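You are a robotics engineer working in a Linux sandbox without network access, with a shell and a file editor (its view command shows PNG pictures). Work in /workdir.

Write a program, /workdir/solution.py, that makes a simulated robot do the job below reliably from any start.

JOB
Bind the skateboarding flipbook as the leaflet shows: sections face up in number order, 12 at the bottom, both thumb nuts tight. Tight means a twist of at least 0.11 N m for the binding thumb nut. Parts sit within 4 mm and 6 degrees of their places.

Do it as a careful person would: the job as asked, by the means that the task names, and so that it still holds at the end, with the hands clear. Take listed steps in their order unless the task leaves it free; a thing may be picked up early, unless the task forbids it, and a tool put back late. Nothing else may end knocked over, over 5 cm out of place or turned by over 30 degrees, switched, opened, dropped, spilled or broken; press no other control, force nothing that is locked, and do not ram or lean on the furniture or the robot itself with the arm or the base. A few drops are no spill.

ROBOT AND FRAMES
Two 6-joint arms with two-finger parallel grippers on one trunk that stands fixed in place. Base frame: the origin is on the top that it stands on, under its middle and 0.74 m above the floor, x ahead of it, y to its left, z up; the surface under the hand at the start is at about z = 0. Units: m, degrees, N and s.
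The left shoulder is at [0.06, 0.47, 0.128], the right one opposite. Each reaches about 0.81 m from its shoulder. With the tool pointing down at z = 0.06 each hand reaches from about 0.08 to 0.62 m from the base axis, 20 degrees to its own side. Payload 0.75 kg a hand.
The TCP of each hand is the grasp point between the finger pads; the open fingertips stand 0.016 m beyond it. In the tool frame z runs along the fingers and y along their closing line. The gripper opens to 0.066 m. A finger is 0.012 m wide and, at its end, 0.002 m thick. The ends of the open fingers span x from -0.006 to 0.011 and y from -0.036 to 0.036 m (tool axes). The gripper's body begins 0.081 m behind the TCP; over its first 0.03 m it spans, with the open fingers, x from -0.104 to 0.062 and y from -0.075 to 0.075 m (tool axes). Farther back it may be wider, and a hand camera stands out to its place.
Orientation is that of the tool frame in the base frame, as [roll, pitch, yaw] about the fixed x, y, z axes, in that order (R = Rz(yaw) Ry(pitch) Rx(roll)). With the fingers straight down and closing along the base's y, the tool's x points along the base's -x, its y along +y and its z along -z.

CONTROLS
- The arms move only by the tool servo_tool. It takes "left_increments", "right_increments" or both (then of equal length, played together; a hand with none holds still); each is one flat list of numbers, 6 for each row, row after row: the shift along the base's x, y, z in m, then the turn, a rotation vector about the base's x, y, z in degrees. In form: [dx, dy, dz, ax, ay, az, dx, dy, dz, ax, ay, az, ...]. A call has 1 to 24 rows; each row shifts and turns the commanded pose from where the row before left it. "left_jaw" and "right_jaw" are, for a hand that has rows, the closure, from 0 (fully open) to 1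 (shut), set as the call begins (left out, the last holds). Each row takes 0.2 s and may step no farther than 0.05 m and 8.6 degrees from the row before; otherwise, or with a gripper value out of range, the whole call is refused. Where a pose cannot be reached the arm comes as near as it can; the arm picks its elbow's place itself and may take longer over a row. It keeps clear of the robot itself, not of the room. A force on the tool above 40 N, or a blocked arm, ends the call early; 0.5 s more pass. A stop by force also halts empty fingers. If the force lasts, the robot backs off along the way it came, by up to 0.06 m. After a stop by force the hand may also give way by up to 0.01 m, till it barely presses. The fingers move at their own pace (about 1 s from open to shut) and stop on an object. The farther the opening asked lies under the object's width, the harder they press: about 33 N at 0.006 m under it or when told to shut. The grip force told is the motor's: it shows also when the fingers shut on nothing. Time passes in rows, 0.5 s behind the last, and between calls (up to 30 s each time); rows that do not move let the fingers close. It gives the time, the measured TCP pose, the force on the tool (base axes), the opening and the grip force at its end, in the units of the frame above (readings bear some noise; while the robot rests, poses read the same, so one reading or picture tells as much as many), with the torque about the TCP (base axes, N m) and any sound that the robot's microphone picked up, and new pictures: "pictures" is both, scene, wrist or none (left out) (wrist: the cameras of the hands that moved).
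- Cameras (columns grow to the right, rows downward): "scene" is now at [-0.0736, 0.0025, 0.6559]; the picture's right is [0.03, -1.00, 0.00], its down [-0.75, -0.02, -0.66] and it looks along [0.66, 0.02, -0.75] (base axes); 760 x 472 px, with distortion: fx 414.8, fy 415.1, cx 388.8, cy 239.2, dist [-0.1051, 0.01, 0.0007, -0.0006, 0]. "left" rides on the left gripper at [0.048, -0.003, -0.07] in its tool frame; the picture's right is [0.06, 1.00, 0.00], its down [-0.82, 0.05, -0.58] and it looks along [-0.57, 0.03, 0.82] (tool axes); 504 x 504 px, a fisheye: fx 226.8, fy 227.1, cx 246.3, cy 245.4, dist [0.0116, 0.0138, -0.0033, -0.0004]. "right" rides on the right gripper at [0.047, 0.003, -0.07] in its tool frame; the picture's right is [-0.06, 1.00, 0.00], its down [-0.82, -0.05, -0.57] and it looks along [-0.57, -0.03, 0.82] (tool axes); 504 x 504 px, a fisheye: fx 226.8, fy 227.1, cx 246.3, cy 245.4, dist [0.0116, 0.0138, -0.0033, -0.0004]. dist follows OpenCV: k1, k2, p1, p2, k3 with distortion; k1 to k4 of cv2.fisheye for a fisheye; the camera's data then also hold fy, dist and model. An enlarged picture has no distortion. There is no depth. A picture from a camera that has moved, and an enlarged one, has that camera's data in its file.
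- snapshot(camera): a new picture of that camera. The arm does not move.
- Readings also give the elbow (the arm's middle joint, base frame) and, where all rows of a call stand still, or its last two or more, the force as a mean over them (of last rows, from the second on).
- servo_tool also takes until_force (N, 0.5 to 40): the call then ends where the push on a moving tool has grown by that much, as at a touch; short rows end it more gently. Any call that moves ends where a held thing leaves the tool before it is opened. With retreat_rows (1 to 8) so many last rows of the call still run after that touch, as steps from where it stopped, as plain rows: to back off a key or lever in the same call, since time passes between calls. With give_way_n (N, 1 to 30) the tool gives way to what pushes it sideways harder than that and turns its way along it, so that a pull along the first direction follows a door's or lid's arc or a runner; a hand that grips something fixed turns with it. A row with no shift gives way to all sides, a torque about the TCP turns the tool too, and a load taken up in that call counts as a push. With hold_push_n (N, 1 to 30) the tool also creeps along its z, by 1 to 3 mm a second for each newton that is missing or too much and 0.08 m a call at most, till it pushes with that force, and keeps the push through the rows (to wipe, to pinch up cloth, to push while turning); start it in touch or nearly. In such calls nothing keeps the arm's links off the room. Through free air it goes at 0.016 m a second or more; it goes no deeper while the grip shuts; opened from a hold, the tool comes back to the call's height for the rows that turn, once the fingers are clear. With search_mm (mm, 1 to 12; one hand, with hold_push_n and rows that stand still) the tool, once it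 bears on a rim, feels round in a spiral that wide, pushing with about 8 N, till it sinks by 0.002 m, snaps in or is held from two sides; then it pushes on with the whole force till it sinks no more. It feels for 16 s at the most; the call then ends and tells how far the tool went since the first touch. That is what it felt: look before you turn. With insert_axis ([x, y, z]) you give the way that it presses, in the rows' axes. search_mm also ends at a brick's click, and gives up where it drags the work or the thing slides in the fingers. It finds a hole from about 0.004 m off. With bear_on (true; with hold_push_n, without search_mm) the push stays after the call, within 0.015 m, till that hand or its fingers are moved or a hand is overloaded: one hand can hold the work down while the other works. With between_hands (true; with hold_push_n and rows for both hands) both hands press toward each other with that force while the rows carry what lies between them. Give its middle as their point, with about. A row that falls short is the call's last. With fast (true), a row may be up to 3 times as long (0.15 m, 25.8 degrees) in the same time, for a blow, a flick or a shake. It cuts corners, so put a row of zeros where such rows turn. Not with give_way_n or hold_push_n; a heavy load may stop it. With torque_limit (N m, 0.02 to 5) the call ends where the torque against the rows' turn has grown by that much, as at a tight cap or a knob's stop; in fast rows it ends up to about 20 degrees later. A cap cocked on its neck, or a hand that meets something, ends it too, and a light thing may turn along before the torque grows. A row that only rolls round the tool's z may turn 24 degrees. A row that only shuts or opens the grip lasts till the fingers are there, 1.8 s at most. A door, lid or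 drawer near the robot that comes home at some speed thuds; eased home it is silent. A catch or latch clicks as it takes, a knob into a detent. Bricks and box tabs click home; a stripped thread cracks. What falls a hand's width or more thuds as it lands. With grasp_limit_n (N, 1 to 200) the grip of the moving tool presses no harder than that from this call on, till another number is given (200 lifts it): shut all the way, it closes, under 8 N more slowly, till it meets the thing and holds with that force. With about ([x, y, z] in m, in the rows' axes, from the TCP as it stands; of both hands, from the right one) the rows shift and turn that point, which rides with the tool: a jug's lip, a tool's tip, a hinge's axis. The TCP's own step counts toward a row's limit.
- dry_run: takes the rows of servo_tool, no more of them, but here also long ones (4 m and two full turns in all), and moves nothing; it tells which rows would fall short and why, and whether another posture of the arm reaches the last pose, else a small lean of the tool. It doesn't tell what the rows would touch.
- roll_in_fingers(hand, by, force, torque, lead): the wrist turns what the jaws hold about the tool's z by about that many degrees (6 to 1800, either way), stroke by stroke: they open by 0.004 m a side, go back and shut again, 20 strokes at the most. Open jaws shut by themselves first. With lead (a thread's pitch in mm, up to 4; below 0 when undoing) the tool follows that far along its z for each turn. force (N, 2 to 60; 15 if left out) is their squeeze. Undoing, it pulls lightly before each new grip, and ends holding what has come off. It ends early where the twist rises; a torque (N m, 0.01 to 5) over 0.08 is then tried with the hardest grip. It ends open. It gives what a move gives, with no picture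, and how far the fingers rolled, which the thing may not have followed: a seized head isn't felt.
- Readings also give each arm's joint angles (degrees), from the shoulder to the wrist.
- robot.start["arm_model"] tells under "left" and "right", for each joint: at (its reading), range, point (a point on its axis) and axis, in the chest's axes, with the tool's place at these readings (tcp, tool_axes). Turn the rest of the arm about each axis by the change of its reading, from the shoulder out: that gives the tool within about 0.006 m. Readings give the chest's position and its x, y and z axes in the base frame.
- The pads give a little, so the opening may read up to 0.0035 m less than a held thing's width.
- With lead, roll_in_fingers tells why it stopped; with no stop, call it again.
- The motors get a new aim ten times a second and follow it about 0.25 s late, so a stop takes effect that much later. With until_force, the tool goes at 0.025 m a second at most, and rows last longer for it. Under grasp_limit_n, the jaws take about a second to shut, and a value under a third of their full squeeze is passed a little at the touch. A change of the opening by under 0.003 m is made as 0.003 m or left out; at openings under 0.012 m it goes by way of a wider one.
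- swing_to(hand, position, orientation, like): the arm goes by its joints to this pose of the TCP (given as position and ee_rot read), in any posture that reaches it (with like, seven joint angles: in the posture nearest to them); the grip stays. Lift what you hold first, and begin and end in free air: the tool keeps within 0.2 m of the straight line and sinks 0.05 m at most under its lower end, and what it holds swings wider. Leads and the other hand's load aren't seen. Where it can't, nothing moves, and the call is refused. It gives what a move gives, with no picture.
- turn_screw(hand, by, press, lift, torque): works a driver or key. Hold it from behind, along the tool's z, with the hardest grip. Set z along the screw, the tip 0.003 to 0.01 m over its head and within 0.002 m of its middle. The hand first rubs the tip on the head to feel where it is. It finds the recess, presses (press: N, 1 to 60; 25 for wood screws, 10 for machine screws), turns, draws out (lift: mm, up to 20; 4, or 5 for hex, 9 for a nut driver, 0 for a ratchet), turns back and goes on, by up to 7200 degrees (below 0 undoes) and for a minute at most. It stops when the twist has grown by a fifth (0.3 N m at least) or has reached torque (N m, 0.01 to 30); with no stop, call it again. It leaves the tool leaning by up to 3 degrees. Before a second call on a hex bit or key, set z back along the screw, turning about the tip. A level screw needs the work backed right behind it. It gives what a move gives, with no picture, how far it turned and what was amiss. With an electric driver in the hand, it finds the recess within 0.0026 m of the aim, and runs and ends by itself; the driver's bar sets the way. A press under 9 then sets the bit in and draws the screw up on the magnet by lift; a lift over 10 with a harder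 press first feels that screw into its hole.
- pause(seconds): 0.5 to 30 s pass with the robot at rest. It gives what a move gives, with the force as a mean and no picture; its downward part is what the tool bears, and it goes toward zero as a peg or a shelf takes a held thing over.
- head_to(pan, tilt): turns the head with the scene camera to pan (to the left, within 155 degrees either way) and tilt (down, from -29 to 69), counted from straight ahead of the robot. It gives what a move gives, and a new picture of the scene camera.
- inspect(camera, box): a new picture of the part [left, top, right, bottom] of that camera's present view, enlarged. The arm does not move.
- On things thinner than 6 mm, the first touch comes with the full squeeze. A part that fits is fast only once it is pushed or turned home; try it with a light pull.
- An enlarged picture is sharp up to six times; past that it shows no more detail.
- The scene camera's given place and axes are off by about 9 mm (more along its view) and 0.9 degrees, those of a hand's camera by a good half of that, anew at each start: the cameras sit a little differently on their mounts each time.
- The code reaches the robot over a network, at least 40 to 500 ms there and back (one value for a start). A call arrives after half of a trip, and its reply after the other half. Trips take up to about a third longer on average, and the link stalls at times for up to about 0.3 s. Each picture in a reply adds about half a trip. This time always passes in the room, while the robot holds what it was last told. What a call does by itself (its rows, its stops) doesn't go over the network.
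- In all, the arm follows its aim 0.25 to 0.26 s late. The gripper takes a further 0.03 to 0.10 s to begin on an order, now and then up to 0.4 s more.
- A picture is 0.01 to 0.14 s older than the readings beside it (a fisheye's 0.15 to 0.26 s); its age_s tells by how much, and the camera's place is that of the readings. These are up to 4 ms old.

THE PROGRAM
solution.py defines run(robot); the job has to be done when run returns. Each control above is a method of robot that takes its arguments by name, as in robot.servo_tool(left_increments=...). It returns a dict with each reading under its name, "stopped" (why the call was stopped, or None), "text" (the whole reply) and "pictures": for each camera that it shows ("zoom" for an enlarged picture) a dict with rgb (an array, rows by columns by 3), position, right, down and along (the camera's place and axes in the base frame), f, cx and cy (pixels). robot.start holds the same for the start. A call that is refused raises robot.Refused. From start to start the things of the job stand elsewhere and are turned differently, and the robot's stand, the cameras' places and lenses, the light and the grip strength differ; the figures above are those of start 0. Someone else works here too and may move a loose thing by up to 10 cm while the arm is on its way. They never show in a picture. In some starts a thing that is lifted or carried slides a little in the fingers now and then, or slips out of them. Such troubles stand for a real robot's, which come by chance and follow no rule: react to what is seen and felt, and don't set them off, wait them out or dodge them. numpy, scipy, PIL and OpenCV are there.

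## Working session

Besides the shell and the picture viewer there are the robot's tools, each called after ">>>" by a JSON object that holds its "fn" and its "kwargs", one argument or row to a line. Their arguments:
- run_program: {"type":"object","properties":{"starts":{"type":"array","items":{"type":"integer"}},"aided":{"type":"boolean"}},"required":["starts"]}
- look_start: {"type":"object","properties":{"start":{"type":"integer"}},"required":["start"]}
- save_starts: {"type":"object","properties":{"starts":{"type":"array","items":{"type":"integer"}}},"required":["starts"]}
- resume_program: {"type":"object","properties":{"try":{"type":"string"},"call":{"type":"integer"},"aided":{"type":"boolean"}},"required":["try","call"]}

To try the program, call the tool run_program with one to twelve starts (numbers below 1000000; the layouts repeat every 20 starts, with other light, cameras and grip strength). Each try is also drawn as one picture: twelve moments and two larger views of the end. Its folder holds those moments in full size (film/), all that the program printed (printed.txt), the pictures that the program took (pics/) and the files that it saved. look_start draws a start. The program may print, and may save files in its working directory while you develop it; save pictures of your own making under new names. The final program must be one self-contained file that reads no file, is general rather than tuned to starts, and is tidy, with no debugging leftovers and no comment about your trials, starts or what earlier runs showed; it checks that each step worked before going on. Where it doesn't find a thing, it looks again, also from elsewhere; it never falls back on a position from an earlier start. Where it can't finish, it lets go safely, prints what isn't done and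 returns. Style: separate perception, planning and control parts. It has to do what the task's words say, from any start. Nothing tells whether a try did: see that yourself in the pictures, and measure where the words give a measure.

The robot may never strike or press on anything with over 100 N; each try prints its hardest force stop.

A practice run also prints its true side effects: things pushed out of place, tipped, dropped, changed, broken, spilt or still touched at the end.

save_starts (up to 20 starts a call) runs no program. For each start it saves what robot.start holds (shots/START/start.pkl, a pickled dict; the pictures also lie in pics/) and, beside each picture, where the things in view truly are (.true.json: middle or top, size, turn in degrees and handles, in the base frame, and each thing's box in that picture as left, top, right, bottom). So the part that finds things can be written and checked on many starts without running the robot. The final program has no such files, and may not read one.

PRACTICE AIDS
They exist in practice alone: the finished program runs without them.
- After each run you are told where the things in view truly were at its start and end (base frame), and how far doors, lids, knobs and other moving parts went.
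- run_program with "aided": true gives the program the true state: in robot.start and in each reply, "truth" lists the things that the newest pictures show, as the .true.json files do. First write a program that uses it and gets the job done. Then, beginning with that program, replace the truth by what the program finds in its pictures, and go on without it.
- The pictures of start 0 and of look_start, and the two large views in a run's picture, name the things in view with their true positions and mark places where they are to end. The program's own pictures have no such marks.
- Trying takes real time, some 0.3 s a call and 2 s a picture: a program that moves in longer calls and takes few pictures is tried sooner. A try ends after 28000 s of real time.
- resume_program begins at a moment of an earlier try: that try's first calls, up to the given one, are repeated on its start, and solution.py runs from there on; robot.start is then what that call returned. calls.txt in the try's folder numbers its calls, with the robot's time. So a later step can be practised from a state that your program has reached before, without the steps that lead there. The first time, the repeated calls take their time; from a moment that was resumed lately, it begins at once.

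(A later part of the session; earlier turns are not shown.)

```bash
cd /workdir && cat src/e_survey.py src/f_close.py src/g_plan.py
```

```text
# ---------------------------------------------------------------- perception: finding things

MAT_TOP, PAD_TOP = 9 * MM, 17 * MM  # the parts are laid out on low pads on the mat
MAT_COLOUR = np.array([95.0, 130, 115])
DIGIT_STROKES = {  # pen strokes of the printed digits in mm: right, down
    "0": [[0, 3, -2, 4.5, -2.7, 8.2, -2, 12, 0, 13.4, 2, 12, 2.7, 8.2, 2, 4.5, 0, 3]],
    "1": [[-2.3, 6.9, 1.4, 3, 1.4, 13.4]],
    "2": [[-2.5, 4, 0, 2.9, 2, 4, 2.1, 6.5, -3, 13.1, 3, 13.1]],
    "3": [[-2.6, 4.1, 0, 2.9, 2.1, 4.2, 1.8, 6.9, -0.6, 7.8, 2.2, 8.5, 2.7, 11.2, 0.2, 13.2, -2.6, 12]],
    "4": [[-1.2, 3, -2, 9.5, 1.8, 9.5], [1.9, 6.5, 1.9, 13.4]],
    "5": [[2.4, 3.4, -2.2, 3, -2.2, 7.2, 0.9, 7, 2.8, 9.4, 2, 12.2, 0, 13.2, -2.6, 11.9]],
    "6": [[0.9, 3, -1.4, 6.5, -2.2, 10.6, -1.5, 12.8, 0.2, 13.4, 2.2, 11.5, 1.8, 9, 0, 8.2, -2, 9]],
    "7": [[-3.5, 3, 1.4, 4, 0.9, 13.5], [-1.8, 7.2, 3.4, 7.2]],
    "8": [[0, 3, -2.4, 4.5, -1.8, 6.8, 2, 9.5, 2.2, 12.2, 0, 13.5, -2.4, 12, -2, 9.5, 1.8, 6.8, 2.2, 4.5, 0, 3]],
    "9": [[1.8, 7.4, -0.5, 8.2, -2.2, 6.4, -1.8, 3.8, 0.5, 3, 1.9, 3.9, 1.9, 13.5]],
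}
NUMBERS = range(1, 13)


def disc(diameter):
    return cv2.getStructuringElement(cv2.MORPH_ELLIPSE, (int(diameter) | 1,) * 2)


def blobs(mask, speck, gap):
    """Outlines of a mask's patches, with gaps and specks under these sizes in pixels removed."""
    mask = cv2.morphologyEx(mask.astype(np.uint8), cv2.MORPH_CLOSE, disc(gap))
    outlines = cv2.findContours(mask, cv2.RETR_EXTERNAL, cv2.CHAIN_APPROX_NONE)[0]
    cv2.drawContours(mask, outlines, -1, 1, cv2.FILLED)
    mask = cv2.morphologyEx(mask, cv2.MORPH_OPEN, disc(speck))
    return cv2.findContours(mask, cv2.RETR_EXTERNAL, cv2.CHAIN_APPROX_NONE)[0]


class TopView:
    """A picture laid flat on a level plane, one pixel to a millimetre, and sorted by colour."""

    HEIGHT = PAD_TOP + 3 * MM

    def __init__(self, camera, centre, half):
        self.camera, self.corner = camera, np.array([*(centre[:2] - np.array(half)), self.HEIGHT])
        xs, ys = (np.arange(0, 2 * h, MM) for h in half)
        rgb, seen = camera.flatten(level(self.corner), xs, ys)
        seen &= ~hidden_by_gripper(camera, self.corner + np.stack(np.broadcast_arrays(xs[:, None], ys, 0.0), -1))
        red, green, blue = np.moveaxis(cv2.GaussianBlur(rgb, (0, 0), 0.8) + 4, -1, 0)
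        mat = seen & (green > 1.14 * red) & (green > 40)
        self.on_mat = np.zeros(mat.shape, np.uint8)
        wide = cv2.morphologyEx(mat.astype(np.uint8), cv2.MORPH_OPEN, disc(9)) > 0
        if wide.sum() > 500:
            border = cv2.boxPoints(cv2.minAreaRect(np.argwhere(wide)[:, ::-1].astype(np.int32)))
            cv2.fillConvexPoly(self.on_mat, np.int32(border), 1)
            gain = MAT_COLOUR / np.median(np.stack([red, green, blue], -1)[wide], 0)
            red, green, blue = red * gain[0], green * gain[1], blue * gain[2]
        other = seen & ~mat
        warmth, yellowness = (red - blue) / (red + blue), (green - blue) / (green + blue)
        self.masks = {
            "white": other & (warmth < 0.1) & (green > 135),
            "brown": other & (warmth > 0.13) & (yellowness < 0.3) & (red > 1.08 * green),
            "black": other & (np.abs(warmth) < 0.11) & (green < 95),
            "brass": other & (yellowness > 0.24) & (red < 1.33 * green),
        }

    def place(self, pixel):
        return self.corner + np.array([pixel[1], pixel[0], 0]) * MM

    def rectangles(self, colour, speck=9):
        """Middle, yaw of the long side from the base's y, length and width of each patch."""
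        found = []
        for outline in blobs(self.masks[colour] & self.on_mat, speck, 3):
            middle, (across, down), angle = cv2.minAreaRect(outline)
            yaw = -angle if across > down else 90 - angle
            found.append((self.place(middle), (yaw + 90) % 180 - 90, max(across, down) * MM, min(across, down) * MM))
        return found

    def parts(self, shape):
        """Rough poses of the patches that have a part's colour and size."""
        size = np.sort([shape.length, PART_WIDTH])[::-1]
        found = []
        for middle, yaw, *sides in self.rectangles(shape.colour):
            if (np.abs(sides - size) < 0.14 * size + 5 * MM).all():
                yaw = yaw if shape.length > PART_WIDTH else yaw % 180 - 90
                found.append(level(middle, yaw) @ Pose(-shape.middle))
        return found

    def strays(self, shape, known, count):
        """Poses in which a part would best explain its colour outside the known outlines, best first."""
        mask = self.masks[shape.colour]
        weight = np.where(mask, 1, -1).astype(np.float32)
        for corners in known:
            flat = self.camera.on_plane(self.camera.project(corners), self.HEIGHT) - self.corner
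            inside = cv2.fillConvexPoly(np.zeros_like(self.on_mat), np.int32(flat[:, 1::-1] / MM), 1)
            weight[mask & (inside > 0)] = 0
        yaws, places, scores = np.arange(-90, 90, 5), grid(*[around(70, 1)] * 2, 0) * MM, []
        for yaw in yaws:
            beyond = (np.abs(level(0 * Z, yaw).inner(places))[:, :2] - [PART_WIDTH / 2, shape.length / 2]).max(1).reshape(141, 141).T
            face, border = np.float32(beyond < 0), np.float32((beyond > 3 * MM) & (beyond < 9 * MM))
            scores.append(cv2.filter2D(weight, -1, face / face.sum()) - cv2.filter2D(weight.clip(0), -1, border / border.sum()))
        best, found = np.max(scores, 0), []
        while len(found) < count and best.max() > 0.15:
            row, column = np.unravel_index(best.argmax(), best.shape)
            yaw = yaws[np.argmax([score[row, column] for score in scores])]
            found.append(level(self.place((column, row)), yaw) @ Pose(-shape.middle))
            log("  stray", best.max(), found[-1].p, yaw)
            cv2.circle(best, (int(column), int(row)), 50, 0, cv2.FILLED)
        return found

    def nuts(self):
        found = []
        for outline in blobs(self.masks["brass"] & self.on_mat, 11, 5):
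            middle, radius = cv2.minEnclosingCircle(outline)
            if 6 < radius < 17:
                found.append(self.place(middle))
        return found

    def jig(self):
        """The jig's middle and yaw, or None."""
        for middle, yaw, length, width in self.rectangles("brown", 25):
            if 108 * MM < length < 140 * MM and 68 * MM < width < 100 * MM:
                return level(middle, yaw)
        return None


def spine_ahead(camera, pose, shape):
    """The pose of an outline, turned round if its holes show at the other end."""
    other = shape.turned_round(pose)

    def holes(pose):
        ring = np.array([X, Y, -X, -Y])
        inner, outer = (camera.colours(camera.project(pose.outer(HOLES[:, None] + ring * radius))) @ shape.tint
                        for radius in (1 * MM, 6 * MM))
        return np.median(outer - inner)

    return other if shape is not BAR and holes(other) > holes(pose) else pose


def number_template(number):
    picture = np.zeros((128, 160), np.float32)
    digits = str(number)
    for place, digit in enumerate(digits):
        for stroke in DIGIT_STROKES[digit]:
            points = np.reshape(stroke, (-1, 2)) + [10 + 6.4 * (place - (len(digits) - 1) / 2), 0]
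            cv2.polylines(picture, [np.int32(points * 8)], False, 1.0, 11)
    return cv2.GaussianBlur(cv2.resize(picture, None, fx=0.25, fy=0.25, interpolation=cv2.INTER_AREA), (0, 0), 0.7)[2:]


def read_number(camera, pose):
    """How well the print on a section matches each of the numbers."""
    rgb, _ = camera.flatten(pose, np.arange(28, 10, -0.5) * MM, np.arange(-73, -97, -0.5) * MM)
    shade = rgb[..., 0] / (np.percentile(rgb[:, :40, 0], 75) + 1)
    ink = np.float32(np.clip(0.95 - shade, 0, None))
    ink[:3], ink[:, 40:] = 0, 0
    return np.array([cv2.matchTemplate(ink, number_template(n), cv2.TM_CCOEFF_NORMED).max() for n in NUMBERS])


class Head:
    """The scene camera, which looks over the whole mat."""

    SEEMING_TOP = PAD_TOP - 2 * MM  # their shaded sides make the sections seem smaller, and so lower
    WAYS = ((0, 55), (14, 51), (-14, 51), (0, 62))

    def __init__(self, robot):
        self.robot, self.correction, self.wide = robot, Pose(), None

    def camera(self, picture):
        camera = Camera(picture)
        camera.pose = camera.given @ self.correction
        return camera

    def top_view(self):
        return TopView(self.wide, [0.36, 0], (0.3, 0.56))

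    def overviews(self):
        """The table from one way of looking after the other."""
        for pan, tilt in self.WAYS:
            self.wide = self.camera(self.robot.head_to(pan=pan, tilt=tilt)["pictures"]["scene"])
            keep("overview", self.wide)
            yield self.top_view()

    def look_closely(self, point):
        half = np.array([1, 0.62]) * max(63, self.wide.f[0] * 0.085 / np.linalg.norm(point - self.wide.pose.p))
        middle = np.clip(self.wide.project(point), half, self.wide.rgb.shape[1::-1] - half)
        box = np.r_[middle - half, middle + half].tolist()
        return self.camera(self.robot.inspect(camera="scene", box=box)["pictures"]["zoom"])

    @staticmethod
    def measure(camera, pose, shape, height_spread):
        edges = shape.outline(pose.inner(camera.pose.p))
        pose, _ = fit_outline(camera, pose, edges, shape.tint, [15, 15, height_spread, 0.02, 0.02, 3], (20, 12, 6, 3, 3))
        return spine_ahead(camera, level(pose.p, pose.yaw), shape)

    def straighten(self, cameras, poses):
        """Corrects the camera's height and tilt so that these sections come to lie on their pads."""
        points = np.array([self.measure(c, p, SECTION, 15).outer(SECTION.middle) for c, p in zip(cameras, poses)])
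        middle = points.mean(0)
        terms = np.c_[np.ones(len(points)), points[:, :2] - middle[:2]]
        height, rise_x, rise_y = least_squares(lambda x: (terms @ x - points[:, 2]) / MM, [middle[2], 0, 0], loss="soft_l1").x
        plane = Pose([*middle[:2], height], turn(np.degrees([rise_y, -rise_x, 0])))
        change = Pose([*middle[:2], self.SEEMING_TOP]) @ plane.inverse()
        self.correction = self.wide.given.inverse() @ change @ self.wide.pose
        for camera in cameras + [self.wide]:
            camera.pose = camera.given @ self.correction
        return self.top_view()
# ---------------------------------------------------------------- perception: close views

POST_TOP, POST_RADIUS, POST_CHAMFER = 66.7 * MM, 2.5 * MM, 1 * MM
BRASS_TINT = np.array([-0.5, 1.3, -0.8])
NUT_HEIGHT, NUT_KNURL, NUT_RADIUS, NUT_FACE, NUT_BORE = np.array([13, 10.4, 9, 8.38, 2.87]) * MM


def brassiness(rgb):
    logs = np.log(rgb + 10)
    return np.minimum(logs @ [-0.7, 1, -0.3], logs @ [0, 0.6, -0.6] - 0.15)


def brass_spots(camera, plane, half):
    """Places and strengths of the patches that look like a post's tip, in a part of a level plane."""
    pitch = 0.25 * MM
    xs, ys = (np.arange(-h - 6 * MM, h + 6 * MM, pitch) for h in half)
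    shade = cv2.morphologyEx(brassiness(camera.flatten(plane, xs, ys)[0]), cv2.MORPH_CLOSE, disc(15))  # fills the glare
    radius = np.hypot(*np.mgrid[-18:19, -18:19]) * pitch
    spot, ring = radius < 2.3 * MM, (radius > 3 * MM) & (radius < 4.5 * MM)
    response = cv2.filter2D(shade, -1, spot / spot.sum() - ring / ring.sum())
    rows, columns = np.nonzero((response == cv2.dilate(response, disc(17))) & (response > 0.05))
    return np.stack([xs[rows], ys[columns], 0 * xs[rows]], -1), response[rows, columns]


def fit_tips(camera, pose, places, spread):
    """A pose fitted by the far rims of the post tips at these places in it, or None."""
    away = places - pose.inner(camera.pose.p)
    edges = np.vstack([circle_edges(place - Z * POST_CHAMFER, POST_RADIUS, arc(way, -100, 100, 21)) for place, way in zip(places, away)])
    scale = camera.f[0] * MM / np.linalg.norm(away[0])
    pose, agreed = fit_outline(camera, pose, edges, BRASS_TINT, spread, (1.2 * scale, 0.6 * scale, 0.6 * scale), 4, halo=1.5)
    log("  tips", round(agreed, 2))
    return pose if agreed > 0.75 else None


def find_posts(camera, guess, reach):
    """The pose midway between the posts' tips, searched within reach of a guess, or None."""
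    peaks, strength = brass_spots(camera, guess, (HOLE_PITCH / 2 + reach, reach))
    apart = peaks[None] - peaks[:, None]
    paired = (np.abs(apart[..., 0] - HOLE_PITCH) < 3.5 * MM) & (np.abs(apart[..., 1]) < 5 * MM)
    if not paired.any():
        return None
    first, second = np.unravel_index((paired * np.minimum(strength[None], strength[:, None])).argmax(), paired.shape)
    way = apart[first, second]
    pose = guess @ level((peaks[first] + peaks[second]) / 2, np.degrees(np.arctan2(way[1], way[0])))
    pose.p = camera.pose.p + (pose.p - camera.pose.p) * HOLE_PITCH / np.linalg.norm(way)
    return fit_tips(camera, pose, HOLES, [2, 2, 4, 0.01, 0.01, 3])


def find_post(camera, guess, reach):
    """The tip of one post, at the height of a guess and within reach of it, or None."""
    peaks, strength = brass_spots(camera, level(guess), (reach, reach))
    strength = strength * (np.linalg.norm(peaks, axis=1) < reach)
    if not strength.any():
        return None
    pose = fit_tips(camera, level(guess + peaks[strength.argmax()]), np.zeros((1, 3)), [2, 2] + [0.01] * 4)
    return None if pose is None else pose.p


def fit_lying(camera, pose, shape):
    """A part that lies about level near a pose, or None."""
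    pose, agreed = fit_outline(camera, pose, shape.outline(pose.inner(camera.pose.p)), shape.tint,
                               [6, 6, 3, 0.1, 0.1, 3], (16, 10, 6, 3, 3), 10, halo=0.5)
    log("  lying", round(agreed, 2))
    return level(pose.p, pose.yaw) if agreed > 0.7 else None


def looks_like(camera, pose, part):
    """Whether the face in this pose has a part's colour and bears its number."""
    shape = part.shape
    face = pose.outer(shape.middle + grid(around(10, 4) * MM, around(0.3, 0.1) * shape.length, 0))
    red, _, blue = np.median(camera.colours(camera.project(face)), 0) + 4
    log("  warmth", round((red - blue) / (red + blue), 2))
    if (red > 1.4 * blue) != (shape is COVER):
        return False
    if part.number is None:
        return True
    scores = read_number(camera, pose)
    log("  number", part.number, scores.argmax() + 1, round(scores[part.number - 1], 2), round(scores.max(), 2))
    return scores[part.number - 1] > max(0.5, scores.max() - 0.02)


def lies_in_place(camera, place, part):
    """Whether a part lies on top of the stack, at its place."""
    pose, agreed = fit_outline(camera, place, part.shape.outline(place.inner(camera.pose.p)), None,
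                               [1.5, 1.5, 0.5, 0.2, 0.2, 1], (6, 4, 3, 3), 8, halo=0.5, within=1.2)
    log("  in place", round(agreed, 2), aside(pose.outer(HOLES) - place.outer(HOLES)) / MM)
    return agreed > 0.7 and aside(pose.outer(HOLES) - place.outer(HOLES)).max() < 4 * MM and looks_like(camera, pose, part)


def seek_lying(camera, guess, part, heights):
    """A part that lies anyhow, tilted too, with its middle at about one of these heights near a guess, or None."""
    shape = part.shape
    edges = shape.outline(guess.inner(camera.pose.p), 5 * MM) - [shape.middle, 0 * Z, 0 * Z]
    middle, yaws, shifts = guess.outer(shape.middle), grid(0, 0, around(18, 3)), grid(*[around(18, 2)] * 2, 0) * MM
    fits = []
    for height, pitch, roll in product(heights, around(18, 9), around(12, 12)):
        start = level([*middle[:2], height], guess.yaw) @ Pose(R=turn([pitch, roll, 0]))
        start = search_outline(camera, start, edges[::2], yaws, shifts, 1.5 * MM)
        fits.append(fit_outline(camera, start, edges, None, [3, 3, 5, 5, 5, 3], (7, 4, 3), 8))
    for pose, agreed in sorted(fits, key=lambda fit: -fit[1])[:12]:
        pose = spine_ahead(camera, pose @ Pose(-shape.middle), shape)
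        log("  sought", round(agreed, 2), pose.outer(shape.middle) / MM, round(pose.yaw, 1), round(pose.tilt, 1))
        for pose in (pose, shape.turned_round(pose)):
            if agreed > (0.5 if part.number else 0.7) and looks_like(camera, pose, part):
                return pose
    return None


def fit_held(camera, held, shape, slide=8, pivot=12):
    """The pose in the tool frame of a part that may have slid (mm) and pivoted (degrees) from a guess, or None."""
    across, up = Y * np.sign(held.R[1, 0]), unit(held.R[:, 2] * [1, 0, 1])
    pose = camera.tool @ Pose(held.p * [1, 0, 1], np.c_[across, np.cross(up, across), up])
    eye = pose.inner(camera.pose.p)
    edges = np.vstack([shape.outline(eye, 4 * MM), shape.rims(eye)])
    shifts = grid([-0.4, 0.4], np.arange(-slide, slide + 0.1, 0.5), np.arange(-0.75 * slide, slide, 1.5)) * MM
    pose = search_outline(camera, pose, edges, grid(np.arange(-pivot, pivot + 1, 3), 0, 0), shifts)
    eye = pose.inner(camera.pose.p)
    edges = np.vstack([shape.outline(eye, 2 * MM), shape.rims(eye)])
    pose, agreed = fit_outline(camera, pose, edges, None, [0.7, 0.7, 1.5, 3, 0.6, 0.8], (5, 3, 3), 5)
    log("  held", round(agreed, 2), held.to(camera.tool.inverse() @ pose) / [MM, MM, MM, 1, 1, 1])
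    return camera.tool.inverse() @ pose if agreed > 0.5 else None


def fit_nut(camera, guess, reach, rise, tilt):
    """A nut's pose, at the middle of its top face, or None. It may be so far (mm, degrees) off a guess."""
    eye = guess.inner(camera.pose.p)
    pose = guess @ level(0 * Z, np.degrees(np.arctan2(eye[1], eye[0])))
    edges = np.vstack([circle_edges(0 * Z, NUT_FACE, arc(X, 95, 265, 24)),
                       circle_edges(0 * Z, NUT_BORE, arc(X, 0, 345, 24)) * [[1], [1], [-1]],
                       circle_edges(-Z * NUT_KNURL, NUT_RADIUS, arc(X, -45, 45, 10))])
    across = np.arange(-reach, reach + 0.1, 0.6)
    pose = search_outline(camera, pose, edges, grid(0, around(tilt, 5), 0), grid(across, across, around(rise, 1.5)) * MM)
    scale = camera.f[0] * MM / np.linalg.norm(pose.p - camera.pose.p)
    spread = [1, 1, min(rise, 1.5), min(tilt, 1), min(tilt, 3), 0.01]
    pose, agreed = fit_outline(camera, pose, edges, None, spread, (0.8 * scale, 0.5 * scale, 0.5 * scale), 5, False, within=0.25 * scale)
    log("  nut", round(agreed, 2), pose.p / MM, pose.R[:2, 2] * 57, camera.tool.inner(pose.p) / MM)
    return pose if agreed > 0.65 else None


# ---------------------------------------------------------------- planning

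LEAN = 20  # degrees by which the fingers point away from their own shoulder
FINGER_END = np.array([[11, 0, 16], [-6, 0, 16]]) * MM  # its corners in the tool frame
NUT_GRIP = 7 * MM  # of an upright tool over a nut's top
STROKE = 240  # degrees that a nut is turned in one grip
CARRY_HEIGHT = 100 * MM
JIG_FLOOR, JIG_RIM = 25 * MM, 31 * MM
CALIBRATION_VIEWS = (  # ahead of and outward from the mat's middle, height, lean, yaw
    (0, 0.3, 0.09, 20, 0), (0, 0.25, 0.14, 20, 0), (0.09, 0.19, 0.11, 25, 0), (-0.09, 0.25, 0.13, 10, -60),
    (-0.09, 0.2, 0.1, 0, 0), (-0.07, 0.1, 0.13, 0, 0), (-0.07, 0.1, 0.13, 20, 0))


def attitude(hand, lean, yaw=0.0):
    """Fingers down and closing along x, with the camera on the side away from the shoulder."""
    s = hand.chain.sign
    return turn(Z * yaw) @ turn(X * s * lean) @ np.array([[0, s, 0], [s, 0, 0], [0, 0, -1.0]])


def parking_pose(hand):
    return Pose([0.28, -0.36 * hand.chain.sign, 0.22], attitude(hand, 10))


def calibration_poses(hand, middle):
    out = -hand.chain.sign
    return [Pose([middle[0] + ahead, middle[1] + out * aside, z], attitude(hand, lean, yaw * out))
            for ahead, aside, z, lean, yaw in CALIBRATION_VIEWS]


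def finger_height(tool):
    return tool.outer(FINGER_END)[:, 2].min()


def at_height(tool, height):
    return tool.moved(Z * (height - finger_height(tool)))


def aloft(tool):
    return at_height(tool, max(finger_height(tool), CARRY_HEIGHT))


def grip_pose(hand, part, lean=LEAN, depth=6 * MM):
    """The tool pose that takes a flat part by its long edges, in line with its holes.

    The middle of the fingers' ends lies so deep under the part's top."""
    axes = attitude(hand, lean)
    return part @ Pose(-Z * depth - axes @ (FINGER_END.mean(0) + X * MM), axes)


def viewing_pose(hand, lean, part):
    return aloft(grip_pose(hand, part, lean))


def reach_to_spare(hand, poses):
    return min(hand.chain.margin(pose) for pose in poses + [aloft(pose) for pose in poses])


def part_grips(hands, part, goal, best_lean=LEAN):
    """Hands and leans that reach both a part and its goal, best first."""
    merits = {}
    for hand, lean in product(hands, range(-20, 31, 10)):
        spare = reach_to_spare(hand, [grip_pose(hand, pose, lean) for pose in (part, goal)])
        if spare > -3:
            merits[hand, lean] = min(spare, 8) - 0.1 * abs(lean - best_lean) - 5 * np.linalg.norm(part.p - hand.chain.shoulder)
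    return sorted(merits, key=merits.get, reverse=True)


def stray_stations(pose, shape, obstacles):
    """Where along its length to take a stray part: with room for the fingers and near its middle first."""
    def merit(along):
        fingers = pose.outer(shape.middle + Y * along + grid([-35, -30, 30, 35], [-8, 0, 8], 0) * MM)
        return min(aside(fingers[:, None] - obstacles).min(), 6 * MM) - 0.08 * abs(along)

    return [shape.middle + Y * along for along in sorted(around(shape.length / 2 - 8 * MM, 21 * MM), key=merit, reverse=True)]


def stray_grip_pose(hand, pose, shape, station, lean):
    """The level grip round a part that may be tilted, down to the underside of its lower edge."""
    floor = pose.outer(station + np.array([X, -X]) * PART_WIDTH / 2)[:, 2].min() - shape.thickness
    return at_height(grip_pose(hand, level(pose.outer(station), pose.yaw), lean), floor - 0.7 * MM)


def nut_grip_pose(top, axes):
    return Pose(top - Z * 4.5 * MM - axes[:, 2] * (NUT_GRIP + 4.5 * MM), axes)


def footprint(pose, shape, border):
    """Points that cover a part's place and a border round it."""
    half = np.array([PART_WIDTH, shape.length]) / 2 + border
    return pose.outer(shape.middle + grid(*[np.linspace(-h, h, int(h / (2 * MM))) for h in half], 0))


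def nut_grips(hands, nut, post, obstacles):
    """Hands and tool axes that take a nut to a post with room for the fingers, best first."""
    choices = []
    for hand, lean, yaw in product(hands, (0, 10, 20, 30), range(-165, 181, 15)):
        axes = attitude(hand, lean, yaw)
        spare = reach_to_spare(hand, [nut_grip_pose(top, axes) for top in (nut, post + Z * (NUT_HEIGHT + 10 * MM))])
        fingers = nut + np.outer([-30, -18, 18, 30], axes[:, 1]) * MM
        room = aside(fingers[:, None] - obstacles).min() / MM
        if spare > -3:
            choices.append((min(spare, 15) + 2 * min(room, 20) - 0.4 * lean - 0.02 * abs(yaw), hand, axes))
    return [choice[1:] for choice in sorted(choices, key=lambda choice: -choice[0])]


def driving_pose(hand, top):
    """The upright tool pose round a nut, wound back for a stroke."""
    q = hand.chain.joints(nut_grip_pose(top + Z * 2 * MM, attitude(hand, 0)))
    q[5] = -hand.chain.sign * STROKE / 2
    return hand.chain.tool(q)
```

```bash
cd /workdir && cat src/g2_arms.py src/dev.py devall.py
```

```text
# ---------------------------------------------------------------- control: taking, laying down, screwing

PRESS = np.array([0, 0.55, 0.3, 0, 0, 0])  # joint leads that bear straight down with some newtons
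EASE = -0.8 * SHOULDER  # takes back the lead with which the hand has come down
NUT_OPENING = 28 * MM
NUT_WIDTH = 2 * NUT_RADIUS - 1.5 * MM  # as the opening reads
SEATED_TWIST, AIMED_TWIST, PROVING_TWIST = 0.06, 0.145, 0.125  # N m beyond the twist of free running


class Arms:
    """Both hands, of which one at a time works over the mat."""

    def __init__(self, robot):
        self.hands = [Hand(robot, "left"), Hand(robot, "right")]
        self.busy = set(self.hands)
        self.origins = {}  # the tool pose in which each hand last took something

    @staticmethod
    def rise(hand):
        """Goes up to carrying height, slowly at first."""
        if finger_height(hand.pose) < CARRY_HEIGHT - 20 * MM:
            hand.travel(hand.pose.moved(Z * 15 * MM), step=6 * MM, rest=0)
        if finger_height(hand.pose) < CARRY_HEIGHT - 5 * MM:
            hand.travel(aloft(hand.pose), rest=0)
        hand.regain_aim()

    def park(self, but=None):
        for hand in self.hands:
            if hand in self.busy and hand is not but:
                self.rise(hand)
                hand.travel(parking_pose(hand))
        self.busy = {but}

    def hover(self, hand, pose, **options):
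        """Takes a hand across at carrying height and down to a pose."""
        self.park(but=hand)
        self.rise(hand)
        hand.travel(aloft(pose), pose, rest=2, **options)

    def choose(self, choices, poses_of, skip=0):
        """The best choice (a hand first) whose poses the robot lets that hand go through, but for so many."""
        possible = []
        for choice in choices:
            self.park(but=choice[0])
            if choice[0].can_reach(poses_of(*choice)):
                possible.append(choice)
            if len(possible) > skip:
                break
        if not possible:
            raise Unfinished("a thing lies out of reach")
        return possible[skip % len(possible)]

    def take(self, hand, thing, grip, width, force):
        """Sinks round a thing from just above it, grips and lifts it. Returns whether that worked."""
        gap = hand.sink(grip) if aside(hand.miss(grip)) < 2.5 * MM else np.inf
        log("down", hand.miss(grip) / UNITS)
        if gap > 2.5 * MM:
            return False
        hand.hold(6, opening=0, grasp_limit_n=force)
        if abs(hand.opening - width) > 3 * MM:
            log("MISGRIP", hand.opening)
            return False
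        hand.held, hand.held_width, self.origins[hand] = hand.pose.inverse() @ thing, hand.opening, hand.pose
        fault("lift", hand)  # dev
        return not hand.travel(aloft(grip), rest=2)

    def let_go(self, hand, opening, tool=None):
        """Lays down what a hand may hold, in this tool pose or where it was taken; opens and rises."""
        try:
            if hand.held_width:
                tool = tool or self.origins[hand]
                self.hover(hand, tool.moved(Z * 30 * MM))
                hand.settle(tool.moved(Z * 10 * MM), 1.2 * MM)
                hand.sink(tool, 0)
        except Slipped:
            log("SLIPPED while laying down")
        hand.hold(4, opening=opening)
        self.rise(hand)


class NutDriver:
    """Turns a nut down its post, stroke by stroke, with an upright hand that bears on it."""

    def __init__(self, hand):
        self.hand, self.free_twists, self.drift = hand, [], np.zeros(3)
        self.seated, self.stops = False, 0  # stops: strokes in a row that ended on a tight nut

    def surround(self, grip):
        """Sinks round the nut. Returns whether the fingers are well placed."""
        hand = self.hand
        aimed = grip.moved(self.drift)
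        gap = hand.close_in(aimed.moved(Z * 11 * MM), aimed, 0.7 * MM, 0)
        hand.play([hand.aim + EASE] * 2)
        miss = hand.miss(grip)[:3]
        if gap < np.inf:
            self.drift[:2] += 0.3 * miss[:2].clip(-MM, MM)
        log("around", watch.n, miss / MM, [n for n in watch.nuts if n[0][2] > .05][:2], tr("spine bar"))
        return aside(miss) < 1.6 * MM and abs(miss[2]) < 2 * MM

    def turn(self, lowest):
        """Turns the gripped nut for one stroke, or till it is tight. Returns whether it is."""
        hand, turned, twists, zs = self.hand, 0, [], []
        aimed, tight = PROVING_TWIST if self.stops else AIMED_TWIST, False
        while turned < STROKE and not tight:
            step = 5 if self.seated else 24
            turned += step
            if hand.spin(step) or finger_height(hand.pose) < lowest:
                log("  TOO LOW or halted")
                break
            zs.append((finger_height(hand.pose) - lowest) / MM)  # dev
            twist = hand.twist - (np.median(self.free_twists) if len(self.free_twists) > 4 else 0.04)
            if self.seated:
                twists.append(twist)
                slipping = len(twists) > 14 and np.mean(twists[-6:]) > PROVING_TWIST
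                tight = slipping or (len(twists) > 2 and np.mean(twists[-3:]) > aimed)
                self.seated = len(twists) < 6 or np.mean(twists[-3:]) > 0.6 * SEATED_TWIST
            else:
                self.free_twists.append(hand.twist)
                self.seated, twists = twist > SEATED_TWIST, []
        log("  turned", turned, tight, np.round(twists, 2), np.round(self.free_twists[-10:], 2), "z", np.round(zs[:1] + zs[-1:], 1), hand.reply[hand.side + "_contact_force"])
        return tight

    def stroke(self, top):
        """Grips the nut with this top, turns it, lets go and comes up."""
        hand = self.hand
        grip = driving_pose(hand, top)
        if self.surround(grip):
            hand.hold(2, opening=0, grasp_limit_n=200)
            if abs(hand.opening - NUT_WIDTH) < 2.5 * MM and not hand.play([hand.aim - EASE + PRESS] * 2):
                self.stops = self.stops + 1 if self.turn(top[2] - NUT_HEIGHT + 1.5 * MM) else 0
            if hand.aim_known:
                hand.play([hand.aim - PRESS] * 2)
            hand.hold(2, opening=NUT_OPENING)
        hand.travel(at_height(hand.pose, top[2] + 12 * MM), step=7 * MM)
        hand.regain_aim()
        hand.travel(at_height(grip, top[2] + 12 * MM), step=0.046)


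import pickle
np.set_printoptions(precision=2,suppress=True,linewidth=170)
KEEP=[]
LOG=[]
def log(*a): LOG.append(' '.join(str(x) for x in a))
def keep(name,cam,/,**k):
    import copy
    c=copy.copy(cam); c.rgb=c.rgb.astype(np.uint8)
    d={a:((b.p,b.R) if isinstance(b,Pose) else b) for a,b in c.__dict__.items()}
    KEEP.append((name,d,{a:((b.p,b.R) if isinstance(b,Pose) else b) for a,b in k.items()}))
def dump():
    pickle.dump(KEEP,open('keep.pkl','wb')); pickle.dump(PLANT,open('plant.pkl','wb')); open('states.txt','w').write(repr(STATES)); open('log.txt','w').write('\n'.join(LOG)+'\n')
def undump(f):
    out=[]
    for name,d,k in pickle.load(open(f,'rb')):
        fix=lambda d:{a:(Pose(*b) if isinstance(b,tuple) and len(b)==2 and np.shape(b[1])==(3,3) else b) for a,b in d.items()}
        c=Camera.__new__(Camera); c.__dict__=fix(d); c.rgb=c.rgb.astype(np.float32); out.append((name,c,fix(k)))
    return out
UNITS=np.array([MM,MM,MM,1,1,1])
WORDS='one two three four five six seven eight nine ten eleven twelve'.split()
SEEN={}; KEYS=set()
def short(n):
    return 'section %d'%(WORDS.index(n.split()[-1])+1) if n.startswith('card section') else n
def watch(robot):
    for name in ('servo_tool','snapshot','inspect','head_to','pause','swing_to','dry_run'):
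        def wrap(f,name=name):
            def g(**k):
                r=f(**k); watch.n+=1; watch.clock=r.get('clock',watch.clock)
                for l in r.get('text','').split('\n'):
                    if any(w in l.lower() for w in ('sound','heard','thud','crack','click','microph')) or ('short' in l and name!='dry_run'): log('SOUND',watch.n,l[:200])
                if r.get('stopped'): log('STOPPED',watch.n,r['stopped'])
                nuts=[]; moved=[]
                for t in r.get('truth') or []:
                    n=short(t['name'])
                    if 'nut' in n: nuts.append(t); continue
                    o=SEEN.get(n)
                    if o is not None and n!=watch.held and np.linalg.norm(np.array(o['centre'])-t['centre'])>.0035: moved.append((n,o['centre'],t['centre'],t['yaw'],t['tilt']))
                    SEEN[n]=t
                if moved: log('MOVED',watch.n,len(moved),*moved[0])
                for t in nuts:
                    c=np.array(t['centre'])
                    if c[2]<.03 and all(np.linalg.norm(c-k)>.004 for k in watch.spots): watch.spots.append(c); log('NUTAT',watch.n,t['centre'],t['tilt'])
                if nuts: watch.nuts=[(t['centre'],t['yaw'],t['tilt']) for t in nuts]
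                return r
            return g
        setattr(robot,name,wrap(getattr(robot,name)))
    watch.n=0; watch.spots=[]; watch.held=None; watch.clock=0; watch.nuts=[]
def tr(name):
    t=SEEN.get(name); return t and (t['centre'],t['yaw'],t['tilt'])
PLANT=[]; STATES={}; FAULTS=[]
def plant(h,aims):
    if aims is not None: PLANT.append(dict(side=h.side,aim0=h.aim.copy(),q0=h.q.copy(),aims=np.array(aims),known=h.aim_known,t0=watch.clock))
    else: PLANT[-1].update(q=h.q.copy(),t=watch.clock,n=watch.n,force=h.reply[h.side+'_contact_force'],opening=h.opening)
def fault(where,hand):
    if FAULTS and FAULTS[0][0]==where:
        f=FAULTS.pop(0); log('FAULT',f)
        if len(f)>1: hand.travel(aloft(hand.pose).moved(np.array(f[1])*MM,f[2]),rest=2)
        w=hand.held_width; hand.hold(2,opening=min(w+.011,.066)); hand.hold(3,opening=.01); hand.held_width=w; hand.hold()
def save_state(arms,s,f):
    P=lambda p:(p.p.tolist(),p.R.tolist())
    STATES[watch.n]=dict(jig=P(s.jig),nuts=[list(map(float,n)) for n in s.nuts],corr=P(s.head.correction),top=s.stack_top,pads=s.pads[::7].round(4).tolist(),bare=len(f.bare),
      loose=[(p.name,P(p.home),P(p.pose)) for p in s.loose],
      hands=[dict(errors=h.chain.errors.tolist(),aim=h.aim.tolist(),sags=[(a.round(2).tolist(),c.round(2).tolist()) for a,c in h.sags],told=P(h.told_mount),mount=P(h.mount),posts=P(s.posts[h])) for h in arms.hands])
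    log('STATE',watch.n)
def resume(robot):
    d=STATE; watch(robot); arms=Arms(robot); s=Scene(robot,arms); f=Fastener(arms,s); f.bare=f.bare[2-d['bare']:]
    s.jig=Pose(*d['jig']); s.nuts=[np.array(n) for n in d['nuts']]; s.head.correction=Pose(*d['corr']); s.stack_top=d['top']; s.pads=np.array(d['pads'])
    s.loose=s.loose[len(s.loose)-len(d['loose']):]
    for p,(n,a,b) in zip(s.loose,d['loose']): p.home,p.pose=Pose(*a),Pose(*b)
    for h,e in zip(arms.hands,d['hands']):
        h.chain=Chain(h.side,e['errors']); h.sags=[(np.array(a),np.array(c)) for a,c in e['sags']]
        h.look(); h.told_mount=Pose(*e['told']); h.mount=Pose(*e['mount']); s.posts[h]=Pose(*e['posts'])
    return arms,s,Stacker(arms,s),f
exec(''.join(open('/workdir/src/'+f).read() for f in ('a_geometry.py','b_kinematics.py','c_control.py','d_edges.py','e_survey.py','f_close.py','g_plan.py','g2_arms.py','h_job.py','dev.py')))
from mos import mos
def log(*a): print(*a)
def bgr(c,name=''):
    im=np.ascontiguousarray(np.clip(c.rgb[...,::-1],0,255).astype(np.uint8)); cv2.putText(im,name,(3,16),0,.55,(0,0,255),1); return im
```

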